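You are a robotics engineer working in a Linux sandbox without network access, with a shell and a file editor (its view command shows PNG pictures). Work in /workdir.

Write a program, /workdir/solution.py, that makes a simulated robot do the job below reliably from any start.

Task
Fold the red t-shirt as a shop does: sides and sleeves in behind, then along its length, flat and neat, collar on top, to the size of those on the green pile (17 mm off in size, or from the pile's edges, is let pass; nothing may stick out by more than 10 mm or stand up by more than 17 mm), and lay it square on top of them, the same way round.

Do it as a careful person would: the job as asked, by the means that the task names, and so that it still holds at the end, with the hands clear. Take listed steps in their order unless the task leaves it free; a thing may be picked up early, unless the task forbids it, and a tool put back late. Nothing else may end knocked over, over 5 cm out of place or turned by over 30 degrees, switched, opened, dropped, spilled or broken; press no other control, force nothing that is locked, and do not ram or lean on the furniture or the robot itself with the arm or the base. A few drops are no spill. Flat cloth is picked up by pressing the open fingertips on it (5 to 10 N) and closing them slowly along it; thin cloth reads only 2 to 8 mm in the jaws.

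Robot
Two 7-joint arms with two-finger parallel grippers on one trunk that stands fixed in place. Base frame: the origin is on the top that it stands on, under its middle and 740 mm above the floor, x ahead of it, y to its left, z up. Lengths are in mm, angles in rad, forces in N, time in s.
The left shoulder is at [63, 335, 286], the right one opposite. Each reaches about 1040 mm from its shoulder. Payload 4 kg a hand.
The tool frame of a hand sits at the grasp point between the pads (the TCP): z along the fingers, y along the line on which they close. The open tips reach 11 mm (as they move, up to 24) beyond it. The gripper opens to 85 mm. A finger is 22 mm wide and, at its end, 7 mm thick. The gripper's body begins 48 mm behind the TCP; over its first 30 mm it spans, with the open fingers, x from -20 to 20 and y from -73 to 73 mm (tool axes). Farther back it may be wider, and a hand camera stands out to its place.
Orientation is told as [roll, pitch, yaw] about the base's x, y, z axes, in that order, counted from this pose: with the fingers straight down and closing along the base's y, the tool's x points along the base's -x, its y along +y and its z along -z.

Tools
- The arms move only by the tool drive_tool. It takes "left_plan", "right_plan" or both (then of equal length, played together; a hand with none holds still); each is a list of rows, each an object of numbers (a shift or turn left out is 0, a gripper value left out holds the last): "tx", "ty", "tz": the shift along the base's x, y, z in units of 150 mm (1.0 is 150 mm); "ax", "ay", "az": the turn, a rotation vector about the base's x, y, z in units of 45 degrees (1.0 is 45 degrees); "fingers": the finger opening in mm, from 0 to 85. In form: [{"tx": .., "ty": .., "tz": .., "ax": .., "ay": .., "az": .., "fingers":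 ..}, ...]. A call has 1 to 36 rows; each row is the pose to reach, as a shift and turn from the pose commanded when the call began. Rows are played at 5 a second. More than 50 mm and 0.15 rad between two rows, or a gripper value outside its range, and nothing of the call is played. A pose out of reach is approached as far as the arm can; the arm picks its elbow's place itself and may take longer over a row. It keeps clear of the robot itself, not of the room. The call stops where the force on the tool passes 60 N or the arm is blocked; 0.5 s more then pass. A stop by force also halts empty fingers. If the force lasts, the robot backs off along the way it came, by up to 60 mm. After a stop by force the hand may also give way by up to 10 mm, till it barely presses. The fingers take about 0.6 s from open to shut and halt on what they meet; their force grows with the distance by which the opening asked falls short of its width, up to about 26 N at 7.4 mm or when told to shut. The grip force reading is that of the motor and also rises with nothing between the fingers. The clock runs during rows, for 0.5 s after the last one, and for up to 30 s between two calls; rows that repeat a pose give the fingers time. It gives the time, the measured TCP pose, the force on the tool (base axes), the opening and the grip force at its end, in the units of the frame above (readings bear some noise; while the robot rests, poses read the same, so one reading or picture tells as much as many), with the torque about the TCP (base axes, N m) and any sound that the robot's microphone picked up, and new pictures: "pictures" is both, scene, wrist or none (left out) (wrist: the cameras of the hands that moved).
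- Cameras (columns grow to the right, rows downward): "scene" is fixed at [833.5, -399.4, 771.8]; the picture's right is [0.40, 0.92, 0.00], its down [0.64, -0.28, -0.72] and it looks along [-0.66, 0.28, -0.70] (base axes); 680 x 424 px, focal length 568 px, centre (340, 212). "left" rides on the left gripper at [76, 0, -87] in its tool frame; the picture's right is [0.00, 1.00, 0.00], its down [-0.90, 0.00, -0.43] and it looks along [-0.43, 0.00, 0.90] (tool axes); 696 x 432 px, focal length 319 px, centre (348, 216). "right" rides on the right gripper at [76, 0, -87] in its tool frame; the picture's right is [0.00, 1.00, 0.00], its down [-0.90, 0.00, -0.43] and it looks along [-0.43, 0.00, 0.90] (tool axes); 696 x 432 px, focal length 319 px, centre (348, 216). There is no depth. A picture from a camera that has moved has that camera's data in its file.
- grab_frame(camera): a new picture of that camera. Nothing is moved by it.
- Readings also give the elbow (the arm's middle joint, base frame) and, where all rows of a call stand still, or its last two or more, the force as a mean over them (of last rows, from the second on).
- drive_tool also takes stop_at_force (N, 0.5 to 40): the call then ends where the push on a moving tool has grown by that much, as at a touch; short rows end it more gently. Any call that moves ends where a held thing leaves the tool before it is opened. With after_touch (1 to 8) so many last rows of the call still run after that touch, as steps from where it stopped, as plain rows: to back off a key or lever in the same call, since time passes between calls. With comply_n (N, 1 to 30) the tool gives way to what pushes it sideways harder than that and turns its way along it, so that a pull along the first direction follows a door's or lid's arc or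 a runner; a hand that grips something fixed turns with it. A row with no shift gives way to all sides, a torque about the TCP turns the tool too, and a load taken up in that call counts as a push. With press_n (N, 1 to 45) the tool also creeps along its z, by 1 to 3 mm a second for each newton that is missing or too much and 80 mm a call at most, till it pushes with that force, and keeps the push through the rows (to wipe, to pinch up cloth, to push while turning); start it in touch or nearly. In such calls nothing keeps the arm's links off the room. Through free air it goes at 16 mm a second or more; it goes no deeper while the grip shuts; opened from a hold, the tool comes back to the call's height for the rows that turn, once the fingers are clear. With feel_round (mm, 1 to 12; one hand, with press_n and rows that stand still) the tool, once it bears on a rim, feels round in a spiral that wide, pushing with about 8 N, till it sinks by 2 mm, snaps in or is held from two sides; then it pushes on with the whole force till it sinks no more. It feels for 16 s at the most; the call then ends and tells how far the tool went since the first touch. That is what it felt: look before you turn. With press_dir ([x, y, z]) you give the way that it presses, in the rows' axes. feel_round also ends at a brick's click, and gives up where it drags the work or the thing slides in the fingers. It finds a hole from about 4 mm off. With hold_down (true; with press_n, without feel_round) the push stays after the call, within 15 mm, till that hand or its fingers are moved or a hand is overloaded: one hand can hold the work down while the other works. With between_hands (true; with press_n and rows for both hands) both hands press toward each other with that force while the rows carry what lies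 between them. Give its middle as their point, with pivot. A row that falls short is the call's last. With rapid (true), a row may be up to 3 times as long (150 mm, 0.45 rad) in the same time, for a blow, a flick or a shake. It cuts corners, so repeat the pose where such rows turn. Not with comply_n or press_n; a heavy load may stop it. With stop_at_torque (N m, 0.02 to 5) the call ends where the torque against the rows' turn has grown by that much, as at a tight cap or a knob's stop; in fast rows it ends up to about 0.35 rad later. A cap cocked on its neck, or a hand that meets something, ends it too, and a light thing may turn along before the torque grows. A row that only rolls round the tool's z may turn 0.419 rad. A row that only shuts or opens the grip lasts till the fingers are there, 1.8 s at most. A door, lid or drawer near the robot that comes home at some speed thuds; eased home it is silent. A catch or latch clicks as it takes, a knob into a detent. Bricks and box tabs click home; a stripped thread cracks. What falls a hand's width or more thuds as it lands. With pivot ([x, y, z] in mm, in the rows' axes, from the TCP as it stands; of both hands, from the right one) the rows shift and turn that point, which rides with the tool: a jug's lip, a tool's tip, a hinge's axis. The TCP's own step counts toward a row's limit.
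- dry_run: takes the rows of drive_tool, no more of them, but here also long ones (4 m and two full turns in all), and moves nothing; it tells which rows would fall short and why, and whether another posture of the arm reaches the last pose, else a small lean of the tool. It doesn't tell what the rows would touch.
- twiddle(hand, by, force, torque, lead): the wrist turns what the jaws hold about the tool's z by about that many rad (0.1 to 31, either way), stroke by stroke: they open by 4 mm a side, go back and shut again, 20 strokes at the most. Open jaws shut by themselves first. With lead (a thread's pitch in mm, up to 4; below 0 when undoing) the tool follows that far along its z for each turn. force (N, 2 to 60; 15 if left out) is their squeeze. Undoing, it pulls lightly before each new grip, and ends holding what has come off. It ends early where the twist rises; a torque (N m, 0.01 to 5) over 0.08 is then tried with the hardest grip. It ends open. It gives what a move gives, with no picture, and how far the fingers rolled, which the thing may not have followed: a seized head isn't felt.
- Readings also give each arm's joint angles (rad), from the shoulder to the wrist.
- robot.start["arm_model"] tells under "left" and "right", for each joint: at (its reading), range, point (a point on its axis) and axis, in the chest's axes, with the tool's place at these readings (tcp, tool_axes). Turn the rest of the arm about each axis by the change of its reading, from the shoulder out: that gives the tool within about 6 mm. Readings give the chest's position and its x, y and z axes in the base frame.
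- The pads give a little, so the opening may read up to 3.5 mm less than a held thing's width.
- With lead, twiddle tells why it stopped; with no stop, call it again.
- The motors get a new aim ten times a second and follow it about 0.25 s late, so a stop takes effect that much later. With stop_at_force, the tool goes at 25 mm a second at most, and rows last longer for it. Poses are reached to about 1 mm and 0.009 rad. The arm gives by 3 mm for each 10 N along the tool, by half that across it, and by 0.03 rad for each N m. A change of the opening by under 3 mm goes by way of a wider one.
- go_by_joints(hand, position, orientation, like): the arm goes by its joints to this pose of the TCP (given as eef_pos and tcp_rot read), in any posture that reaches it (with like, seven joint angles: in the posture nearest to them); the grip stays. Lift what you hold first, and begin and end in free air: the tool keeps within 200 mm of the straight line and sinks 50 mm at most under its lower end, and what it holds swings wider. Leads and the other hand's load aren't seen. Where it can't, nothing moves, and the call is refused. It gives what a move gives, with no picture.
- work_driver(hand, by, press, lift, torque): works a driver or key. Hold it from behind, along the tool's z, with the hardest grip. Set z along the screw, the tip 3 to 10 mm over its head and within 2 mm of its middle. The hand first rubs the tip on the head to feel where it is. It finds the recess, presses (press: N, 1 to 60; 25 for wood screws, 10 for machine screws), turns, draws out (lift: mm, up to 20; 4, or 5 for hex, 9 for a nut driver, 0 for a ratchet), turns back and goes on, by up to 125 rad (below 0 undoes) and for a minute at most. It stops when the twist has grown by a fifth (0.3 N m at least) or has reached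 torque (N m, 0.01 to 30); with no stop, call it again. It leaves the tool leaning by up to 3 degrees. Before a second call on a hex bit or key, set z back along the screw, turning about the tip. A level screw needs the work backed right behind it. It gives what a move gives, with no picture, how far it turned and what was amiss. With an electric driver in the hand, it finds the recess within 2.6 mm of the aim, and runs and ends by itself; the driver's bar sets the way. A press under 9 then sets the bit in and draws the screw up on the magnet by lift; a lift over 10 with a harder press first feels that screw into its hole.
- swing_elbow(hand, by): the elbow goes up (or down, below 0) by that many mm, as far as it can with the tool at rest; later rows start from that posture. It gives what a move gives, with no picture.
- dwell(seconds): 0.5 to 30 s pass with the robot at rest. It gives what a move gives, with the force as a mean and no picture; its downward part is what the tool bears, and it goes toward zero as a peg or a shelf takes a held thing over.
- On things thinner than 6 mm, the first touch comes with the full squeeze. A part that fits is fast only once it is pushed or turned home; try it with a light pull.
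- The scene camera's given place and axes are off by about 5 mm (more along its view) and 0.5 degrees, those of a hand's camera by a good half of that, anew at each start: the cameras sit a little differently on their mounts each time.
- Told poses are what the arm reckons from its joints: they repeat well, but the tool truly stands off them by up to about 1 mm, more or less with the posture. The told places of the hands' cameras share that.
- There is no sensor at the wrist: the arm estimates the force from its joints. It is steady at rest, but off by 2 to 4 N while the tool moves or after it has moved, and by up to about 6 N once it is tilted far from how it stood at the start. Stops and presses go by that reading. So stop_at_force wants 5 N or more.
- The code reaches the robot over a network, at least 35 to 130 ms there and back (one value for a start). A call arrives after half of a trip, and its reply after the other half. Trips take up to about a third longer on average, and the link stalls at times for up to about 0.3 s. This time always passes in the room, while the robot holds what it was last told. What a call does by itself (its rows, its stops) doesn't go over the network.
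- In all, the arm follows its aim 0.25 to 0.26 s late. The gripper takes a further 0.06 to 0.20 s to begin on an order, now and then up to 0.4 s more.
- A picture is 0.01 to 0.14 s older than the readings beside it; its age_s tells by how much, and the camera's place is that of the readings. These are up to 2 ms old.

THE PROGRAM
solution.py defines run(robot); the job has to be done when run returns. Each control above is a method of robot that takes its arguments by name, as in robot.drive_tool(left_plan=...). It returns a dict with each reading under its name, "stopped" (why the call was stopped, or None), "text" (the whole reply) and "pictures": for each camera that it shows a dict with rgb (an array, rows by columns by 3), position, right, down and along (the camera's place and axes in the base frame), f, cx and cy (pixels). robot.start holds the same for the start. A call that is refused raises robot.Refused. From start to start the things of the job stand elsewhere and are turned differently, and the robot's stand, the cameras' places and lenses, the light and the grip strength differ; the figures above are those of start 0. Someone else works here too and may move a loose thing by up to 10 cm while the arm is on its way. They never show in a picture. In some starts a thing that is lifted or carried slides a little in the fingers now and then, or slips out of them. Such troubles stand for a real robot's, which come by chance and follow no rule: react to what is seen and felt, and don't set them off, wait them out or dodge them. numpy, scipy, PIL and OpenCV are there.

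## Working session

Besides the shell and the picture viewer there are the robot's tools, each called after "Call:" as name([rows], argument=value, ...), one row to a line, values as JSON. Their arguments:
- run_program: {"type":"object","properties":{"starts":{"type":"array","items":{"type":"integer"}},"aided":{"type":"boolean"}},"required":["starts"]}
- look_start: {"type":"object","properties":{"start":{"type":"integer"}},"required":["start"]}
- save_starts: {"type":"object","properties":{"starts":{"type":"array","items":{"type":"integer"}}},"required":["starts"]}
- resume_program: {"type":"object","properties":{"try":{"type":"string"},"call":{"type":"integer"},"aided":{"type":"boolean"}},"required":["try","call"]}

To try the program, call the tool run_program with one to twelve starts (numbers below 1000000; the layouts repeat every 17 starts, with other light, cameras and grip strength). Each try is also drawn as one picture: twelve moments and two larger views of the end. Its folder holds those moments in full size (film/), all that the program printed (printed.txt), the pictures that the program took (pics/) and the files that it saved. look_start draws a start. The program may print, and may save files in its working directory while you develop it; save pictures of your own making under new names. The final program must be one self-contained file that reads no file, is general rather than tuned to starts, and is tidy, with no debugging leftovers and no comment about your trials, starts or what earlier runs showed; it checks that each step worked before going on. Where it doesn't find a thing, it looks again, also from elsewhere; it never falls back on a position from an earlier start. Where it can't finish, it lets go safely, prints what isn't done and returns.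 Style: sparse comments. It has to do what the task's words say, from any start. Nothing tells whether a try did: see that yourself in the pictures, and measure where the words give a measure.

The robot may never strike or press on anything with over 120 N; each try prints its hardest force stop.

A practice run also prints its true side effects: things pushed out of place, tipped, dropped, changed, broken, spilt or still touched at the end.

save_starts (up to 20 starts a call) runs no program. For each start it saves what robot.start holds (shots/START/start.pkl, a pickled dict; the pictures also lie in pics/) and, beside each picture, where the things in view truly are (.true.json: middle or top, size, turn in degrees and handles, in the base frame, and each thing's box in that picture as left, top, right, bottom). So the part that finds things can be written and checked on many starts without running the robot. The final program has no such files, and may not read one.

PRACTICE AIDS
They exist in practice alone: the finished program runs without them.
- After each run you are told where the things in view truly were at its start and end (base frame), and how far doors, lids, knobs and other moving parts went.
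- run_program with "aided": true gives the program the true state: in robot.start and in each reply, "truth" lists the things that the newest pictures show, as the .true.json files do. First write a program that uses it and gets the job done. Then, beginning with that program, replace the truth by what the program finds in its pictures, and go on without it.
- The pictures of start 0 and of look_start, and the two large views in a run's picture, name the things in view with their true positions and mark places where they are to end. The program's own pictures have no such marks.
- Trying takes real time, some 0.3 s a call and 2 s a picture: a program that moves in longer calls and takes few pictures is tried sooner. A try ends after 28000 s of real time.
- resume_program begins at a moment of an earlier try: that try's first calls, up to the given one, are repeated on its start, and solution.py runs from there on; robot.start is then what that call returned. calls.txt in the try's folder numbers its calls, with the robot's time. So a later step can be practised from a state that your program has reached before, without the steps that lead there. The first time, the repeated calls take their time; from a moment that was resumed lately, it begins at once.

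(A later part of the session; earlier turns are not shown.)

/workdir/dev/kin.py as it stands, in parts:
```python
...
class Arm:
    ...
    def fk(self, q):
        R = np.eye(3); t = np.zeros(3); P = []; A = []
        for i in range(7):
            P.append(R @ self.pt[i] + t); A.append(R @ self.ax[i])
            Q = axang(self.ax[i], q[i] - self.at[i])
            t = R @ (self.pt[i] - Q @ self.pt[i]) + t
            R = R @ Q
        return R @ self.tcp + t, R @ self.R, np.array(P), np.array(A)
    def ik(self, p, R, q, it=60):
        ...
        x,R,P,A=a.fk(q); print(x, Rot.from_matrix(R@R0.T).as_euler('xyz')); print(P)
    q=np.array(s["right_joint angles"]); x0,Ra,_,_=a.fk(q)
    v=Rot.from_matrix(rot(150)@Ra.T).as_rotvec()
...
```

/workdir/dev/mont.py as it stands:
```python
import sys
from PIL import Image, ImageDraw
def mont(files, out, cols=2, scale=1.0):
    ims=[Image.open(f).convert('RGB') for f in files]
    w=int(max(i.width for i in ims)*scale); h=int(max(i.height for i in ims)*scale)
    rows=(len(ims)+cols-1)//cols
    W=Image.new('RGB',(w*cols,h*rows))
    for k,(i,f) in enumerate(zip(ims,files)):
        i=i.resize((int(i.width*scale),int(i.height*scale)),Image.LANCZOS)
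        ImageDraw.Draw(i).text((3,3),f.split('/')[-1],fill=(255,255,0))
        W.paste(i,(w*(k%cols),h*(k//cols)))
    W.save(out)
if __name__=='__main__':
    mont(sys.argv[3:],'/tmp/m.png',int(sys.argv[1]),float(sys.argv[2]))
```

View /tmp/m.png

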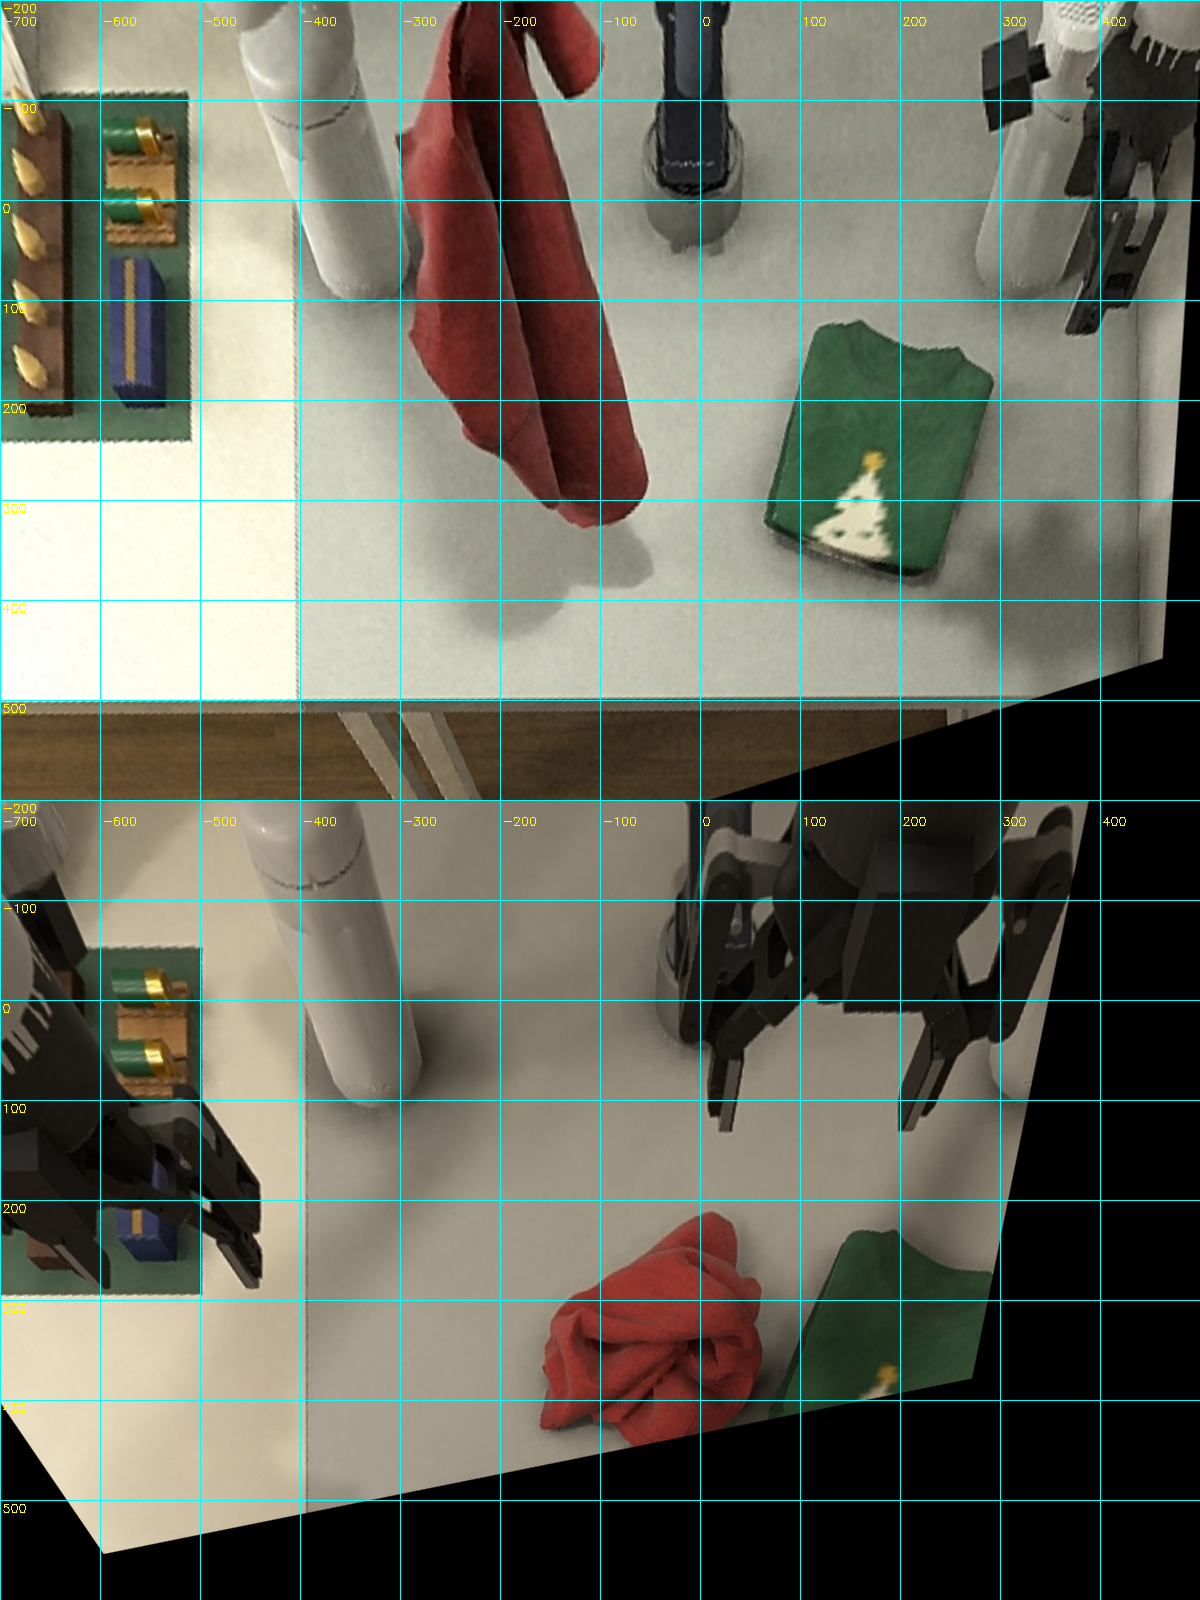

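```bash
cd /workdir; cat > dev/base.py <<'EOF'
import time, os
import numpy as np
import cv2
from scipy.spatial.transform import Rotation as Rot

R0 = np.diag([-1.0, 1.0, -1.0])
HANDS = ("left", "right")
np.set_printoptions(precision=1, suppress=True, linewidth=200)


def unit(deg):
    return np.array([np.cos(np.radians(deg)), np.sin(np.radians(deg))])


def angle(v):
    return np.degrees(np.arctan2(v[1], v[0]))


def rot(yaw=0.0, lean=0.0, toward=0.0):
    """yaw about z, then fingers leant by `lean` toward the heading `toward`"""
    t = unit(toward)
    return (Rot.from_rotvec(np.radians(lean) * np.array([t[1], -t[0], 0])) * Rot.from_euler("z", yaw, degrees=True)).as_matrix() @ R0


def P(p, yaw, lean=0.0, toward=0.0):
    return np.r_[np.array(p, float), yaw, lean * unit(toward)]


def frame(s):
    return rot(s[3], np.hypot(s[4], s[5]), angle(s[4:6]))


def state(p, R, near):
    z = R[:, 2]
    lean = np.degrees(np.arccos(np.clip(-z[2], -1, 1)))
    toward = angle(z)
    Y = rot(0, lean, toward) @ R0
    Y = Y.T @ R @ R0
    yaw = angle(Y[:, 0])
    return P(p, near + (yaw - near + 180) % 360 - 180, lean, toward)


class Rig:
    def __init__(self, robot):
        self.robot = robot
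        self.r = robot.start
        self.t0 = time.time()
        self.cmd = {h: self.pose(h, 170 if abs(self.r[h + "_joint angles"][6]) < 2 else (60 if (self.r[h + "_joint angles"][6] > 0) == (h == "left") else 300)) for h in HANDS}
        self.grip = {h: self.r[h + "_width"] if self.r[h + "_finger_force"] < 10 else 0 for h in HANDS}
        self.grip = {h: min(85, w) for h, w in self.grip.items()}
        self.rows = {h: [] for h in HANDS}

    def pose(self, h, near):
        return state(self.r[h + "_eef_pos"], Rot.from_euler("xyz", self.r[h + "_tcp_rot"]).as_matrix() @ R0, near)

    def last(self, h):
        return (self.rows[h][-1] if self.rows[h] else np.r_[self.cmd[h], self.grip[h]]).copy()

    def add(self, left=None, right=None, step=48.0, n=1, f=None, turn=8.2, sync=True):
        goals = {h: g for h, g in (("left", left), ("right", right)) if g is not None}
        if sync:
            self.sync()
        ends = {}
        for h, g in goals.items():
            a = self.last(h)
            b = a.copy()
            b[:len(g)] = g
            fh = f.get(h) if isinstance(f, dict) else f
            if fh is not None:
                b[6] = fh
            ends[h] = a, b
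            d = b - a
            n = max(n, int(np.ceil(np.linalg.norm(d[:3]) / step - 1e-6)), int(np.ceil(np.linalg.norm(d[3:6]) / turn - 1e-6)))
        for h, (a, b) in ends.items():
            self.rows[h] += [a + (b - a) * i / n for i in range(1, n + 1)]
        return self

    def sync(self):
        n = max(len(v) for v in self.rows.values())
        for h in HANDS:
            self.rows[h] += [self.last(h)] * (n - len(self.rows[h]))

    def go(self, note="", pictures=None, **kw):
        self.sync()
        rows, self.rows = self.rows, {h: [] for h in HANDS}
        n = len(rows["left"])
        for a in range(0, n, 36):
            args = {}
            for h in HANDS:
                part = rows[h][a:a + 36]
                here = np.r_[self.cmd[h], self.grip[h]]
                if all(np.allclose(s, here) for s in part) and (args or h == "left"):
                    continue
                out = []
                for s in part:
                    t = (s[:3] - here[:3]) / 150
                    v = Rot.from_matrix(frame(s) @ frame(here).T).as_rotvec() / (np.pi / 4)
                    out.append(dict(zip(("tx", "ty", "tz", "ax", "ay", "az", "fingers"), map(float, np.r_[t, v, s[6]]))))
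                args[h + "_plan"] = out
                self.cmd[h], self.grip[h] = s[:6].copy(), s[6]
            if pictures and a + 36 >= n:
                args["pictures"] = pictures
            self.r = r = self.robot.drive_tool(**args, **kw)
            for h in HANDS:
                m = self.pose(h, self.cmd[h][3])
                if r["stopped"] or np.linalg.norm(m[:3] - self.cmd[h][:3]) > 12 or np.abs(m[3:] - self.cmd[h][3:]).max() > 4:
                    print("OFF", h, m, self.cmd[h], r["stopped"], r["text"][:400] if r["stopped"] else "")
                    self.cmd[h] = m
            if r["stopped"]:
                break
        self.show(note)
        return self.r

    def truth(self):
        for th in self.r.get("truth") or []:
            if th["name"].startswith("red"):
                self.th = th
        return self.th

    def show(self, note=""):
        r = self.r
        print("[%s] t %.1f real %.0f wall %s" % (note, r["time"], time.time() - self.t0, time.strftime("%H:%M:%S")))
        for h in HANDS:
            print("    ", h[0], self.pose(h, self.cmd[h][3]), "F", r[h + "_force"], "w", r[h + "_width"], r[h + "_finger_force"], r[h + "_joint angles"])
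        for th in r.get("truth") or []:
            if th["name"].startswith("red"):
                self.th = th
                print("     truth", {k: v for k, v in th.items() if k not in ("name", "corners")}, flush=True)

    def look(self, cam):
        self.r = self.robot.grab_frame(camera=cam)
        return self.r["pictures"][cam]


X0, X1, Y0, Y1 = 0, 620, -620, 460


def project(c, p):
    q = np.asarray(p, float) - np.asarray(c["position"])
    d = np.maximum(q @ np.asarray(c["along"]), 1e-3)
    return c["cx"] + c["f"] * (q @ np.asarray(c["right"])) / d, c["cy"] + c["f"] * (q @ np.asarray(c["down"])) / d


def top_view(c, z=0.0):
    X, Y = np.meshgrid(np.arange(X0, X1), np.arange(Y0, Y1), indexing="ij")
    u, v = project(c, np.stack([X, Y, np.full(X.shape, z)], -1))
    return cv2.remap(np.ascontiguousarray(c["rgb"]), u.astype("f4"), v.astype("f4"), cv2.INTER_LINEAR)


def red_mask(rgb):
    f = cv2.GaussianBlur(rgb, (0, 0), 0.8).astype("f4")
    r, g, b = f[..., 0], f[..., 1], f[..., 2]
    return ((r > 1.45 * g + 4) & (r > 1.4 * b + 4) & (g - b < 0.28 * (r - b))).astype("u1")


def biggest(m):
    n, lab, st, _ = cv2.connectedComponentsWithStats(m)
    return (lab == 1 + np.argmax(st[1:, 4])).astype("u1") if n > 1 else m


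def points(m):
    return np.argwhere(m) + [X0, Y0]
EOF
cat > dev/mock.py <<'EOF'
import pickle, json, numpy as np, sys, importlib.util
from kin import *
class Refused(Exception): pass
class Mock:
    Refused = Refused
    def __init__(self, s, pics=None):
        self.start = pickle.load(open(f"/workdir/shots/{s}/start.pkl", "rb"))
        self.start["truth"] = json.load(open(f"/workdir/shots/{s}/pics/000_scene.true.json"))["things"]
        self.arm = {h: Arm(self.start, h) for h in ("left", "right")}
        self.q = {h: np.array(self.start[h + "_joint angles"]) for h in self.arm}
        self.cmd = {h: self.arm[h].fk(self.q[h])[:2] for h in self.arm}
        self.t = 0; self.w = {h: 85 for h in self.arm}
    def reply(self):
        r = dict(self.start); r["time"] = self.t
        for h in self.arm:
            x, R, P, A = self.arm[h].fk(self.q[h])
            r[h + "_eef_pos"] = x; r[h + "_tcp_rot"] = Rot.from_matrix(R @ R0).as_euler("xyz"); r[h + "_joint angles"] = np.round(self.q[h], 2).tolist(); r[h+"_width"]=max(3,self.w[h])
        r["pictures"] = {c: self.start["pictures"]["scene"] for c in ("left", "right", "scene")}
        return r
    def drive_tool(self, left_plan=None, right_plan=None, rapid=False, **kw):
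        for h, plan in (("left", left_plan), ("right", right_plan)):
            if not plan: continue
            assert len(plan) <= 36
            p0, Ra = self.cmd[h]; pl, Rl = p0, Ra
            for i, row in enumerate(plan):
                p = p0 + 150 * np.array([row.get(k, 0) for k in ("tx", "ty", "tz")])
                R = Rot.from_rotvec(np.pi / 4 * np.array([row.get(k, 0) for k in ("ax", "ay", "az")])).as_matrix() @ Ra
                k = 3 if rapid else 1
                assert np.linalg.norm(p - pl) <= 50 * k and np.linalg.norm(Rot.from_matrix(R @ Rl.T).as_rotvec()) <= .15 * k, (h, i, p - pl)
                pl, Rl = p, R
                self.q[h], e, f = self.arm[h].ik(p, R, self.q[h])
                self.w[h] = row.get("fingers", self.w[h])
                if e > 2 or f > .02: print("   !! short", h, i, p, round(e), round(f, 2), np.round(self.q[h], 2).tolist())
            self.cmd[h] = p, R
        self.t += .6 + .2 * len(left_plan or right_plan)
        return self.reply()
    def grab_frame(self, camera): self.t += .1; return self.reply()
    def dwell(self, seconds): self.t += seconds; return self.reply()
EOF
cat > solution.py <<'EOF'
import sys, os, time
sys.path.insert(0, "/workdir/dev")
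from base import *

def near(a, ref, per=180):
    return ref + (a - ref + per / 2) % per - per / 2

def pinch(g, h, p, yaw, z=25.5, w=44, lean=0, toward=0):
    k = {h: P([p[0], p[1], 75], yaw, lean, toward)}
    g.add(**k, f=w, step=100, turn=20); g.add(**k).go("over", rapid=True, pictures="wrist")
    g.add(**{h: [p[0], p[1], z + 8]}).add(**{h: [p[0], p[1], z]}).go("down")
    g.add(**{h: []}, f=0, n=4).add(**{h: []}, n=2).go("shut")

def run(robot, s=None):
    s = s if s is not None else int(os.getcwd().split("start")[-1])
    var = {7: 0, 0: 1, 12: 2, 16: 3}[s]
    g = Rig(robot); g.show("start")
    g.add(left=P([430, 230, 400], 180), right=P([250, -110, 380], 180, 25, 0), f=85).go("view")
    pts = points(biggest(red_mask(top_view(g.look("right"), 15))))
    c = pts.mean(0)
    tip = pts[np.argmax(np.linalg.norm(pts - c, axis=1))]
    u = tip - pts[np.linalg.norm(pts - tip, axis=1) < 50].mean(0); u /= np.linalg.norm(u)
    print("tip", tip, u, c)
    p = tip - 20 * u
    a, b = ("right", "left") if var != 2 else ("left", "right")
    sg = 1 if a == "right" else -1
    if a == "left":
        g.add(right=P([400, -350, 380], 180)).go("away")
        g.add(left=P([p[0] + 80, p[1], 250], 180)).go("come")
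    pinch(g, a, p, near(angle(u), 180))
    ya = 270 if a == "right" else 90
    g.add(**{a: [p[0] + 40, p[1] - 10, 160]}).add(**{a: P([330, -130 + 20 * sg, 600], ya, 45, 90 * sg)}).add(**{a: []}, n=3).go("hang", pictures="both")
    th = g.truth()
    if var == 1:
        g.add(left=P([330, 260, 250], 90, 70, -90)).go("side", pictures="both")
        q = np.array(g.truth()["own_corners"][2])
        g.add(left=P(q + [0, 110, 30], 90, 70, -90), f=70).go("near", pictures="both")
        q = np.array(g.truth()["own_corners"][2])
        g.add(left=P(q + [0, 5, 15], 90, 70, -90), step=30).add(left=[], f=0, n=3).add(left=[], n=2).go("grab", pictures="both")
        g.add(left=P([300, 80, 480], 90, 45, -90), right=P([300, -300, 480], 270, 45, 90)).add(left=[], n=3).go("spread", pictures="both")
        return
    if var == 2:
        g.add(left=P([340, -200, 540], 90, 45, -90)).add(left=P([340, 60, 220], 90, 30, -90)).go("line", pictures="both")
        g.add(right=P([300, -260, 380], 180, 25, 0)).go("look", pictures="both")
        return
    g.add(right=P([340, -100, 520], 270, 45, 90)).add(right=P([340, -400, 200], 270, 30, 90)).go("line", pictures="both")
    if var == 3:
        g.add(right=P([340, -540, 40], 270, 0, 90)).add(right=[], f=50, n=2).add(right=[340, -560, 120]).go("drop")
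        g.add(right=P([280, -300, 400], 180, 25, 0), f=85).go("look", pictures="both")
        for i in range(3):
            g.r = robot.dwell(seconds=1.5); g.show("dwell")
        return
    g.add(left=P([300, -50, 330], 180, 25, 0)).go("look", pictures="both")
    pts = points(biggest(red_mask(top_view(g.look("left"), 8))))
    tip = pts[np.argmax(pts[:, 1])]
    u = tip - pts[np.linalg.norm(pts - tip, axis=1) < 50].mean(0); u /= np.linalg.norm(u)
    print("tip", tip, u)
    pinch(g, "left", tip - 20 * u, near(angle(u), 90))
    D = np.linalg.norm(g.cmd["left"][:3] - g.cmd["right"][:3]); print("D", D)
    g.add(left=P([250, -130 + D / 2, 420], 90, 30, -90), right=P([250, -130 - D / 2, 420], 270, 30, 90)).add(left=[], n=2).go("diag", pictures="both")
EOF
cd dev; for s in 7 0 12 16; do python3 -c "
import sys; sys.path.insert(0,'/workdir')
import mock, solution
solution.run(mock.Mock($s), $s)" | grep -E "^\[|!!|OFF|tip|Error" | cut -c1-150; done
```

```text
[start] t 0.0 real 0 wall 19:03:10
[view] t 5.2 real 0 wall 19:03:10
tip [ 329 -183] [ 0.8 -0.6] [231.3 -83.3]
[over] t 6.9 real 0 wall 19:03:10
[down] t 7.9 real 0 wall 19:03:10
[shut] t 9.7 real 0 wall 19:03:10
[hang] t 14.9 real 0 wall 19:03:10
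[line] t 17.9 real 0 wall 19:03:10
[look] t 19.9 real 0 wall 19:03:10
tip [224  20] [0.4 0.9]
[over] t 22.0 real 1 wall 19:03:10
[down] t 23.0 real 1 wall 19:03:10
[shut] t 24.8 real 1 wall 19:03:10
[diag] t 27.6 real 1 wall 19:03:10
[start] t 0.0 real 0 wall 19:03:11
[view] t 5.2 real 0 wall 19:03:11
tip [ 365 -246] [ 0.8 -0.6] [ 273.2 -132.8]
[over] t 6.9 real 0 wall 19:03:11
[down] t 7.9 real 0 wall 19:03:11
[shut] t 9.7 real 0 wall 19:03:11
[hang] t 14.9 real 0 wall 19:03:11
[side] t 18.3 real 0 wall 19:03:12
[near] t 20.7 real 0 wall 19:03:12
[grab] t 23.1 real 0 wall 19:03:12
[spread] t 26.7 real 0 wall 19:03:12
[start] t 0.0 real 0 wall 19:03:12
[view] t 5.2 real 0 wall 19:03:12
tip [ 314 -182] [ 0.5 -0.8] [263.3 -46.2]
[away] t 7.1 real 0 wall 19:03:12
[come] t 9.5 real 0 wall 19:03:12
[over] t 10.9 real 0 wall 19:03:13
[down] t 11.9 real 0 wall 19:03:13
[shut] t 13.7 real 0 wall 19:03:13
[hang] t 17.5 real 0 wall 19:03:13
[line] t 20.3 real 0 wall 19:03:13
[look] t 21.7 real 0 wall 19:03:13
[start] t 0.0 real 0 wall 19:03:13
[view] t 5.2 real 0 wall 19:03:13
tip [ 407 -288] [ 0.7 -0.7] [ 326.1 -170.4]
[over] t 6.9 real 0 wall 19:03:13
[down] t 7.9 real 0 wall 19:03:13
[shut] t 9.7 real 0 wall 19:03:13
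[hang] t 15.1 real 0 wall 19:03:13
[line] t 18.1 real 0 wall 19:03:13
[drop] t 20.5 real 0 wall 19:03:13
[look] t 23.5 real 0 wall 19:03:13
[dwell] t 25.0 real 0 wall 19:03:13
[dwell] t 26.5 real 0 wall 19:03:13
[dwell] t 28.0 real 0 wall 19:03:13
```

```bash
cd /workdir; python3 - <<'EOF'
s=open('solution.py').read()
s=s.replace("""    tip = pts[np.argmax(np.linalg.norm(pts - c, axis=1))]
""","""    d = np.array(g.truth()["own_corners"][3][:2]) - c
    tip = pts[np.argmax(np.linalg.norm(pts - c, axis=1) * (((pts - c) @ d > 0) == (var != 3)))]
""")
open('solution.py','w').write(s)
EOF
cd dev; for s in 7 0 12 16; do python3 -c "
import sys; sys.path.insert(0,'/workdir')
import mock, solution
solution.run(mock.Mock($s), $s)" | grep -E "!!|OFF|tip|Error" | cut -c1-150; done
```

```text
tip [101 -40] [-1.   0.2] [231.3 -83.3]
tip [224  20] [0.4 0.9]
tip [139 -91] [-1.   0.2] [ 273.2 -132.8]
tip [150  39] [-0.8  0.5] [263.3 -46.2]
tip [ 407 -288] [ 0.7 -0.7] [ 326.1 -170.4]
```

Call:
run_program(starts=[7,0,12,16], aided=true)

```text
start 7: the program ran to its end; ended at 42 s after 13 calls; force stops 0; side effects: xmas tee is still touched; picture: runs/005_start7/film.png
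truly, at the start (base frame, mm): red t-shirt middle [233.0, -70.0, 26.0], its own corners (two of the hem, then the upper outer ends) [[214.0, -71.0, 1.0], [268.0, -110.0, 1.0], [303.0, -134.0, 5.0], [143.0, -30.0, 1.0]], the middle of its top edge [280.0, -175.0, 1.0], 24% lying open; folded t-shirt middle [268.0, 183.0, 31.0], turned 74.0 degrees; folded t-shirt middle [258.0, 182.0, 10.0], turned 71.0 degrees; battery cover middle [147.0, -550.0, 16.0], turned 180.0 degrees
truly, at the end (base frame, mm): red t-shirt middle [274.0, -189.0, 215.0], its own corners (two of the hem, then the upper outer ends) [[280.0, -370.0, 93.0], [276.0, -111.0, 2.0], [273.0, -36.0, 270.0], [277.0, -295.0, 342.0]], the middle of its top edge [308.0, -148.0, 199.0], 19% lying open; folded t-shirt middle [268.0, 183.0, 31.0], turned 74.0 degrees; folded t-shirt middle [258.0, 182.0, 10.0], turned 71.0 degrees; battery cover middle [147.0, -550.0, 16.0], turned 180.0 degrees
{'centre': [326.0, -273.0, 59.0], 'top_z': 205.0, 'own_corners': [[331.0, -336.0, 8.0], [311.0, -140.0, 2.0], [346.0, -135.0, 1.0], [340.0, -372.0, 189.0]], 'lies_open': 0.25, 'neck': [383.0, -280.0, 18.0]}
[shut] t 38.8 real 259 wall 19:08:19
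     l [ 366.7 -129.9   26.3   72.1   -0.2   -0.1] F [0.3, 0.9, 0.7] w 3.6 33.9 [0.429, 1.306, -1.285, 1.421, 1.253, 1.337, 0.11]
     r [ 340.  -400.3  200.   270.     0.1   30.1] F [1.7, -2.0, 0.4] w 5.6 24.8 [1.609, -0.543, 2.014, 2.044, 0.007, 1.072, 1.976]
     truth {'centre': [326.0, -272.0, 59.0], 'top_z': 205.0, 'own_corners': [[331.0, -336.0, 8.0], [311.0, -140.0, 2.0], [364.0, -135.0, 1.0], [340.0, -371.0, 189.0]], 'lies_open': 0.25, 'neck': [383.0, -280.0, 18.0]}
D 322.57821218264644
OFF left [280.  -20.4 298.7  83.3  -0.3 -21. ] [250.   31.3 420.   90.    0.  -30. ] stopped in row 9 (left hand): the arm was blocked (forearm on something outside); the commanded pose is now the measured one time: 41.9
left_eef_pos: [280.0, -20.4, 298.7]
left_tcp_rot: [-0.04, 0.365, 1.447]
left_force: [-0.8, 1.0, -0.1]
left_ft_torque: [-0.33, 0.03, 0.02]
left_width: 3.6
left_finger_force: 33.0
left_joint angles: [-0.108, 0.941, -1.97, 1.847, 0.974, 1.367, -0.241]
left_elbow: [392.8, 380.1, 537.9]
right_eef_pos: [276.6, -324.0, 352.8]
right_tcp_rot: [0.007, 0.518, -1.576]
right_force: [0.9, -1.4, 0.1]

OFF right [ 276.6 -324.   352.8  269.6    0.6   29.7] [ 250.  -291.3  420.   270.     0.    30. ] stopped in row 9 (left hand): the arm was blocked (forearm on something outside); the commanded pose is now the measured one time: 41.9
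left_eef_pos: [280.0, -20.4, 298.7]
left_tcp_rot: [-0.04, 0.365, 1.447]
left_force: [-0.8, 1.0, -0.1]
left_ft_torque: [-0.33, 0.03, 0.02]
left_width: 3.6
left_finger_force: 33.0
left_joint angles: [-0.108, 0.941, -1.97, 1.847, 0.974, 1.367, -0.241]
left_elbow: [392.8, 380.1, 537.9]
right_eef_pos: [276.6, -324.0, 352.8]
right_tcp_rot: [0.007, 0.518, -1.576]
right_force: [0.9, -1.4, 0.1]

[diag] t 41.9 real 285 wall 19:08:45
     l [280.  -20.4 298.7  83.3  -0.3 -21. ] F [-0.8, 1.0, -0.1] w 3.6 33.0 [-0.108, 0.941, -1.97, 1.847, 0.974, 1.367, -0.241]
     r [ 276.6 -324.   352.8  269.6    0.6   29.7] F [0.9, -1.4, 0.1] w 6.0 24.9 [0.773, -0.339, 1.037, 1.965, -0.218, 1.468, 1.822]
     truth {'centre': [274.0, -189.0, 215.0], 'top_z': 357.0, 'own_corners': [[279.0, -370.0, 93.0], [276.0, -111.0, 2.0], [273.0, -36.0, 270.0], [277.0, -295.0, 342.0]], 'lies_open': 0.19, 'neck': [308.0, -148.0, 199.0]}

start 0: the program ran to its end; ended at 36 s after 10 calls; force stops 0; side effects: xmas tee is still touched; picture: runs/005_start0/film.png
truly, at the start (base frame, mm): red t-shirt middle [263.0, -137.0, 26.0], its own corners (two of the hem, then the upper outer ends) [[244.0, -138.0, 1.0], [298.0, -177.0, 1.0], [333.0, -201.0, 5.0], [173.0, -97.0, 1.0]], the middle of its top edge [310.0, -242.0, 1.0], 24% lying open; folded t-shirt middle [302.0, 251.0, 31.0], turned 65.0 degrees; folded t-shirt middle [293.0, 246.0, 10.0], turned 63.0 degrees
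truly, at the end (base frame, mm): red t-shirt middle [303.0, -106.0, 389.0], its own corners (two of the hem, then the upper outer ends) [[289.0, -259.0, 217.0], [322.0, 36.0, 209.0], [301.0, 82.0, 464.0], [298.0, -267.0, 477.0]], the middle of its top edge [312.0, -91.0, 362.0], 20% lying open
]
left_tcp_rot: [0.438, 0.376, 2.475]
left_force: [0.3, 0.2, -1.3]
left_ft_torque: [-0.12, 0.11, -0.13]
left_width: 81.2
left_finger_force: 0.0
left_joint angles: [-0.103, 0.093, 0.12, 1.85, -0.576, 1.379, 1.14]
left_elbow: [98.9, 339.8, 704.9]
right_eef_pos: [329.6, -110.0, 599.8]
right_tcp_rot: [0.003, 0.787, -1.573]
right_force: [0.5, 0.8, -4.6]
righ
OFF right [ 329.6 -110.   599.8  269.8    0.3   45.1] [ 329.5 -109.9  599.8  269.8    0.3   45.1] stopped in row 2 (left hand): the arm was blocked; the commanded pose is now the measured one time: 23.9
left_eef_pos: [385.7, 232.0, 330.2]
left_tcp_rot: [0.438, 0.376, 2.475]
left_force: [0.3, 0.2, -1.3]
left_ft_torque: [-0.12, 0.11, -0.13]
left_width: 81.2
left_finger_force: 0.0
left_joint angles: [-0.103, 0.093, 0.12, 1.85, -0.576, 1.379, 1.14]
left_elbow: [98.9, 339.8, 704.9]
right_eef_pos: [329.6, -110.0, 599.8]
right_tcp_rot: [0.003, 0.787, -1.573]
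right_force: [0.5, 0.8, -4.6]
righ
[near] t 23.9 real 150 wall 19:06:30
     l [385.7 232.  330.2 137.   -0.1 -32.6] F [0.3, 0.2, -1.3] w 81.2 0.0 [-0.103, 0.093, 0.12, 1.85, -0.576, 1.379, 1.14]
     r [ 329.6 -110.   599.8  269.8    0.3   45.1] F [0.5, 0.8, -4.6] w 6.1 11.7 [1.147, -0.159, 0.92, 1.29, -0.642, 1.705, 1.176]
     truth {'centre': [336.0, -67.0, 395.0], 'top_z': 610.0, 'own_corners': [[324.0, -148.0, 351.0], [307.0, -10.0, 192.0], [380.0, -34.0, 183.0], [328.0, -78.0, 596.0]], 'lies_open': 0.12, 'neck': [343.0, -115.0, 393.0]}
[grab] t 33.4 real 213 wall 19:07:33
     l [380.8 -27.5 198.1  90.6   0.3 -69.7] F [-1.7, 0.7, -0.3] w 3.5 3.9 [0.058, 0.693, -0.199, 2.258, -1.693, 1.059, 2.944]
     r [ 329.6 -110.   599.8  269.8    0.3   45.1] F [1.6, 0.8, -4.3] w 6.1 11.5 [1.147, -0.159, 0.92, 1.29, -0.642, 1.705, 1.176]
     truth {'centre': [337.0, -68.0, 395.0], 'top_z': 610.0, 'own_corners': [[329.0, -147.0, 351.0], [302.0, -11.0, 191.0], [381.0, -34.0, 183.0], [328.0, -78.0, 596.0]], 'lies_open': 0.12, 'neck': [343.0, -114.0, 393.0]}
[spread] t 36.2 real 237 wall 19:07:57
     l [300.4  81.5 480.7  90.3   0.2 -44.8] F [0.6, -0.7, -2.5] w 3.5 3.8 [-0.023, -0.173, -0.112, 1.742, -0.799, 1.506, 1.504]
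     r [ 300.  -299.5  479.9  270.2   -0.2   45. ] F [1.8, 0.4, -4.8] w 6.1 11.0 [1.105, -0.449, 1.203, 1.642, -0.37, 1.709, 1.58]
     truth {'centre': [303.0, -106.0, 389.0], 'top_z': 515.0, 'own_corners': [[289.0, -259.0, 217.0], [321.0, 36.0, 209.0], [301.0, 82.0, 464.0], [298.0, -267.0, 477.0]], 'lies_open': 0.19, 'neck': [312.0, -91.0, 362.0]}

start 12: the program ran to its end; ended at 25 s after 10 calls; force stops 0; side effects: xmas tee is still touched; picture: runs/005_start12/film.png
truly, at the start (base frame, mm): red t-shirt middle [273.0, -43.0, 26.0], its own corners (two of the hem, then the upper outer ends) [[255.0, -38.0, 1.0], [292.0, -93.0, 1.0], [316.0, -128.0, 5.0], [202.0, 26.0, 1.0]], the middle of its top edge [281.0, -158.0, 1.0], 24% lying open; folded t-shirt middle [273.0, 222.0, 31.0], turned 90.0 degrees; folded t-shirt middle [263.0, 220.0, 10.0], turned 87.0 degrees; battery cover middle [147.0, -550.0, 16.0], turned 180.0 degrees
truly, at the end (base frame, mm): red t-shirt middle [342.0, -37.0, 68.0], its own corners (two of the hem, then the upper outer ends) [[344.0, 17.0, 1.0], [387.0, -145.0, 2.0], [331.0, -177.0, 4.0], [340.0, 37.0, 205.0]], the middle of its top edge [280.0, -12.0, 22.0], 23% lying open; folded t-shirt middle [273.0, 222.0, 31.0], turned 90.0 degrees; folded t-shirt middle [263.0, 220.0, 10.0], turned 87.0 degrees
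28.8  26.2 140.    0.2   0. ] F [0.6, -0.4, 1.5] w 44.5 0.2 [1.133, 0.592, -0.03, 2.246, 0.065, 0.304, -0.52]
     r [ 400.  -350.1  379.8  179.7   -0.1   -0.1] F [0.5, 1.3, 0.0] w 85.1 0.0 [1.885, -0.469, 1.381, 1.587, 0.463, 1.646, -0.496]
     truth {'centre': [272.0, -43.0, 24.0], 'top_z': 71.0, 'own_corners': [[255.0, -38.0, 1.0], [292.0, -93.0, 1.0], [316.0, -128.0, 5.0], [202.0, 25.0, 1.0]], 'lies_open': 0.24, 'neck': [281.0, -158.0, 2.0]}
[shut] t 16.0 real 49 wall 19:04:48
     l [192.7  28.3  27.3 140.1   0.4  -0.1] F [0.5, 0.7, 6.8] w 7.6 13.0 [1.138, 0.588, -0.026, 2.246, 0.065, 0.305, -0.525]
     r [ 400.  -350.1  379.8  179.7   -0.1   -0.1] F [0.8, 1.4, 1.0] w 85.1 0.0 [1.885, -0.469, 1.381, 1.587, 0.463, 1.646, -0.496]
     truth {'centre': [271.0, -42.0, 24.0], 'top_z': 70.0, 'own_corners': [[255.0, -38.0, 1.0], [292.0, -93.0, 1.0], [316.0, -128.0, 6.0], [202.0, 20.0, 4.0]], 'lies_open': 0.23, 'neck': [276.0, -155.0, 1.0]}
[hang] t 20.0 real 91 wall 19:05:30
     l [ 330.9 -150.1  599.5   89.8    0.1  -44.9] F [-2.0, 1.2, -0.9] w 7.2 12.6 [0.681, 0.211, -0.124, 0.969, -0.503, 1.377, 0.728]
     r [ 400.  -350.1  379.8  179.7   -0.1   -0.1] F [-0.1, 0.6, 0.4] w 85.1 0.1 [1.885, -0.469, 1.381, 1.587, 0.463, 1.646, -0.496]
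     truth {'centre': [331.0, -187.0, 403.0], 'top_z': 609.0, 'own_corners': [[320.0, -111.0, 355.0], [375.0, -196.0, 196.0], [323.0, -228.0, 194.0], [331.0, -175.0, 591.0]], 'lies_open': 0.12, 'neck': [285.0, -174.0, 403.0]}
[line] t 22.9 real 116 wall 19:05:56
     l [340.5  59.8 219.6  89.9  -0.2 -30.2] F [-1.3, 1.0, -0.7] w 7.2 11.3 [0.318, 0.176, -0.075, 2.142, -0.728, 0.752, 1.709]
     r [ 400.  -350.   379.8  179.7   -0.1   -0.1] F [0.7, 0.3, 0.2] w 85.1 0.0 [1.885, -0.469, 1.381, 1.587, 0.463, 1.646, -0.494]
     truth {'centre': [343.0, -37.0, 68.0], 'top_z': 224.0, 'own_corners': [[344.0, 17.0, 1.0], [387.0, -145.0, 2.0], [331.0, -177.0, 4.0], [341.0, 38.0, 205.0]], 'lies_open': 0.23, 'neck': [280.0, -11.0, 22.0]}
[look] t 24.7 real 132 wall 19:06:12
     l [340.3  59.1 219.6  90.   -0.2 -30. ] F [-1.4, 0.8, 0.2] w 7.2 11.6 [0.321, 0.176, -0.075, 2.138, -0.721, 0.752, 1.698]
     r [ 299.6 -260.4  379.3  179.7   25.2   -0.3] F [-0.4, 0.6, 0.3] w 85.1 0.1 [1.377, -0.532, 0.339, 2.049, 0.562, 1.398, -1.11]
     truth {'centre': [342.0, -37.0, 68.0], 'top_z': 224.0, 'own_corners': [[344.0, 17.0, 1.0], [387.0, -145.0, 2.0], [331.0, -177.0, 4.0], [340.0, 37.0, 205.0]], 'lies_open': 0.23, 'neck': [280.0, -12.0, 22.0]}

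start 16: the program ran to its end; ended at 37 s after 12 calls; force stops 0; side effects: none; picture: runs/005_start16/film.png
truly, at the start (base frame, mm): red t-shirt middle [324.0, -161.0, 26.0], its own corners (two of the hem, then the upper outer ends) [[305.0, -160.0, 1.0], [353.0, -206.0, 1.0], [384.0, -235.0, 5.0], [240.0, -108.0, 1.0]], the middle of its top edge [355.0, -272.0, 1.0], 24% lying open; folded t-shirt middle [345.0, 271.0, 31.0], turned 85.0 degrees; folded t-shirt middle [335.0, 274.0, 10.0], turned 82.0 degrees
truly, at the end (base frame, mm): red t-shirt middle [346.0, -430.0, 15.0], its own corners (two of the hem, then the upper outer ends) [[364.0, -243.0, 2.0], [343.0, -256.0, 12.0], [286.0, -430.0, 33.0], [438.0, -355.0, 26.0]], the middle of its top edge [347.0, -523.0, 22.0], 31% lying open; folded t-shirt middle [345.0, 271.0, 31.0], turned 85.0 degrees; folded t-shirt middle [335.0, 274.0, 10.0], turned 82.0 degrees
.6, 0.9, -0.2] w 85.0 0.0 [0.644, 0.164, 0.475, 1.395, -0.075, 1.597, -0.173]
     r [ 340.8 -560.   120.5  270.    -0.     0.1] F [0.0, -0.8, -1.4] w 49.9 0.0 [-0.098, 0.487, 0.808, 2.077, -0.503, 0.78, 2.789]
     truth {'centre': [346.0, -430.0, 15.0], 'top_z': 55.0, 'own_corners': [[364.0, -243.0, 2.0], [343.0, -256.0, 12.0], [286.0, -430.0, 33.0], [438.0, -355.0, 26.0]], 'lies_open': 0.31, 'neck': [347.0, -523.0, 22.0]}
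[look] t 30.0 real 157 wall 19:06:37
     l [430.  230.  400.  179.8   0.2  -0.1] F [-1.7, 2.2, 0.4] w 85.0 0.0 [0.642, 0.164, 0.475, 1.395, -0.075, 1.597, -0.173]
     r [ 280.4 -300.   400.1  180.3   25.    -0.1] F [-0.4, -0.5, 0.1] w 85.0 0.1 [-0.101, -0.557, -0.133, 2.0, -0.061, 1.257, -0.016]
     truth {'centre': [346.0, -430.0, 15.0], 'top_z': 55.0, 'own_corners': [[364.0, -243.0, 2.0], [343.0, -256.0, 12.0], [286.0, -430.0, 33.0], [438.0, -355.0, 26.0]], 'lies_open': 0.31, 'neck': [347.0, -523.0, 22.0]}
[dwell] t 32.2 real 158 wall 19:06:38
     l [430.1 230.  399.9 179.8   0.2  -0.1] F [-1.6, 2.4, 0.6] w 85.0 0.1 [0.642, 0.164, 0.475, 1.395, -0.075, 1.597, -0.173]
     r [ 280.4 -300.   400.2  180.3   25.    -0.1] F [-0.6, -0.2, 0.1] w 85.0 0.0 [-0.101, -0.557, -0.133, 2.0, -0.061, 1.257, -0.016]
     truth {'centre': [346.0, -430.0, 15.0], 'top_z': 55.0, 'own_corners': [[364.0, -243.0, 2.0], [343.0, -256.0, 12.0], [286.0, -430.0, 33.0], [438.0, -355.0, 26.0]], 'lies_open': 0.31, 'neck': [347.0, -523.0, 22.0]}
[dwell] t 34.4 real 160 wall 19:06:40
     l [430.1 230.  399.9 179.8   0.2  -0.1] F [-1.9, 2.5, 0.6] w 85.0 0.1 [0.642, 0.164, 0.475, 1.395, -0.075, 1.597, -0.173]
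     r [ 280.4 -300.   400.2  180.3   25.    -0.1] F [0.1, -0.8, -0.2] w 85.0 0.0 [-0.101, -0.557, -0.133, 2.0, -0.061, 1.257, -0.016]
     truth {'centre': [346.0, -430.0, 15.0], 'top_z': 55.0, 'own_corners': [[364.0, -243.0, 2.0], [343.0, -256.0, 12.0], [286.0, -430.0, 33.0], [438.0, -355.0, 26.0]], 'lies_open': 0.31, 'neck': [347.0, -523.0, 22.0]}
[dwell] t 36.5 real 162 wall 19:06:42
     l [430.1 230.  399.9 179.8   0.2  -0.1] F [-1.7, 2.6, 0.6] w 85.0 0.0 [0.642, 0.164, 0.475, 1.395, -0.075, 1.597, -0.173]
     r [ 280.4 -300.   400.2  180.3   25.    -0.1] F [0.2, -0.6, -0.6] w 85.0 0.0 [-0.101, -0.557, -0.133, 2.0, -0.061, 1.257, -0.016]
     truth {'centre': [346.0, -430.0, 15.0], 'top_z': 55.0, 'own_corners': [[364.0, -243.0, 2.0], [343.0, -256.0, 12.0], [286.0, -430.0, 33.0], [438.0, -355.0, 26.0]], 'lies_open': 0.31, 'neck': [347.0, -523.0, 22.0]}
```

```bash
cd /workdir; ls runs; for d in runs/00[5-8]*; do echo $d; grep -E "^\[|OFF|tip" $d/printed.txt; done
```

```text
002_start7
003_start0
004_start7
005_start0
005_start12
005_start16
005_start7
runs/005_start0
[start] t 0.0 real 0 wall 19:04:00
[view] t 5.2 real 4 wall 19:04:04
tip [140 -83] [-0.9  0.4] [ 266.9 -133.4]
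[over] t 7.2 real 8 wall 19:04:08
[down] t 8.2 real 12 wall 19:04:12
[shut] t 15.9 real 77 wall 19:05:17
[hang] t 20.8 real 122 wall 19:06:02
OFF left [385.7 241.7 334.7 140.   -0.  -30.3] [330. 260. 250.  90.   0. -70.] stopped in row 8 (left hand): the arm was blocked; the commanded pose is now the measured one time: 22.9
OFF right [ 329.5 -109.9  599.8  269.8    0.3   45.1] [ 330. -110.  600.  270.    0.   45.] stopped in row 8 (left hand): the arm was blocked; the commanded pose is now the measured one time: 22.9
[side] t 22.9 real 141 wall 19:06:21
OFF left [385.7 232.  330.2 137.   -0.1 -32.6] [381.  79. 214.  90.   0. -70.] stopped in row 2 (left hand): the arm was blocked; the commanded pose is now the measured one time: 23.9
OFF right [ 329.6 -110.   599.8  269.8    0.3   45.1] [ 329.5 -109.9  599.8  269.8    0.3   45.1] stopped in row 2 (left hand): the arm was blocked; the commanded pose is now the measured one time: 23.9
[near] t 23.9 real 150 wall 19:06:30
[grab] t 33.4 real 213 wall 19:07:33
[spread] t 36.2 real 237 wall 19:07:57
runs/005_start12
[start] t 0.0 real 0 wall 19:04:00
[view] t 5.2 real 4 wall 19:04:04
tip [177  42] [-0.8  0.6] [280.9 -47. ]
[away] t 7.3 real 7 wall 19:04:07
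[come] t 10.0 real 9 wall 19:04:09
[over] t 11.4 real 11 wall 19:04:11
[down] t 13.2 real 22 wall 19:04:21
[shut] t 16.0 real 49 wall 19:04:48
[hang] t 20.0 real 91 wall 19:05:30
[line] t 22.9 real 116 wall 19:05:56
[look] t 24.7 real 132 wall 19:06:12
runs/005_start16
[start] t 0.0 real 0 wall 19:04:00
[view] t 5.2 real 4 wall 19:04:04
tip [ 398 -276] [ 0.7 -0.7] [ 331.  -160.7]
[over] t 7.6 real 8 wall 19:04:08
[down] t 8.7 real 12 wall 19:04:12
[shut] t 12.2 real 40 wall 19:04:40
[hang] t 17.7 real 88 wall 19:05:28
[line] t 21.5 real 117 wall 19:05:58
[drop] t 24.8 real 149 wall 19:06:29
[look] t 30.0 real 157 wall 19:06:37
[dwell] t 32.2 real 158 wall 19:06:38
[dwell] t 34.4 real 160 wall 19:06:40
[dwell] t 36.5 real 162 wall 19:06:42
runs/005_start7
[start] t 0.0 real 0 wall 19:04:00
[view] t 5.2 real 5 wall 19:04:05
tip [112 -15] [-0.9  0.4] [239.3 -65.7]
[over] t 7.1 real 9 wall 19:04:09
[down] t 8.0 real 13 wall 19:04:13
[shut] t 11.0 real 39 wall 19:04:39
[hang] t 16.1 real 92 wall 19:05:33
[line] t 19.3 real 119 wall 19:06:00
[look] t 22.0 real 145 wall 19:06:25
tip [ 373 -111] [0.3 1. ]
[over] t 25.4 real 171 wall 19:06:51
[down] t 26.4 real 177 wall 19:06:57
[shut] t 38.8 real 259 wall 19:08:19
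OFF left [280.  -20.4 298.7  83.3  -0.3 -21. ] [250.   31.3 420.   90.    0.  -30. ] stopped in row 9 (left hand): the arm was blocked (forearm on something outside); the commanded pose is now the measured one time: 41.9
OFF right [ 276.6 -324.   352.8  269.6    0.6   29.7] [ 250.  -291.3  420.   270.     0.    30. ] stopped in row 9 (left hand): the arm was blocked (forearm on something outside); the commanded pose is now the measured one time: 41.9
[diag] t 41.9 real 285 wall 19:08:45
```

```bash
cd /workdir; ls runs/005_start*/pics/*.png | grep -v "/000_" | sed 's/.*start//' | tr '\n' ' '; python3 dev/mont.py 3 0.95 $(ls runs/005_start0/pics/*.png | grep -v "/000_" | tail -12)
```

```text
0/pics/003_right.png 0/pics/004_right.png 0/pics/008_right.png 0/pics/008_scene.png 0/pics/009_left.png 0/pics/009_scene.png 0/pics/010_left.png 0/pics/010_scene.png 0/pics/011_left.png 0/pics/011_scene.png 0/pics/012_left.png 0/pics/012_right.png 0/pics/012_scene.png 12/pics/003_right.png 12/pics/006_left.png 12/pics/010_left.png 12/pics/010_scene.png 12/pics/011_left.png 12/pics/011_scene.png 12/pics/012_right.png 12/pics/012_scene.png 16/pics/003_right.png 16/pics/004_right.png 16/pics/008_right.png 16/pics/008_scene.png 16/pics/009_right.png 16/pics/009_scene.png 16/pics/011_right.png 16/pics/011_scene.png 7/pics/003_right.png 7/pics/004_right.png 7/pics/008_right.png 7/pics/008_scene.png 7/pics/009_right.png 7/pics/009_scene.png 7/pics/010_left.png 7/pics/010_scene.png 7/pics/011_left.png 7/pics/012_left.png 7/pics/016_left.png 7/pics/016_right.png 7/pics/016_scene.png 
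```

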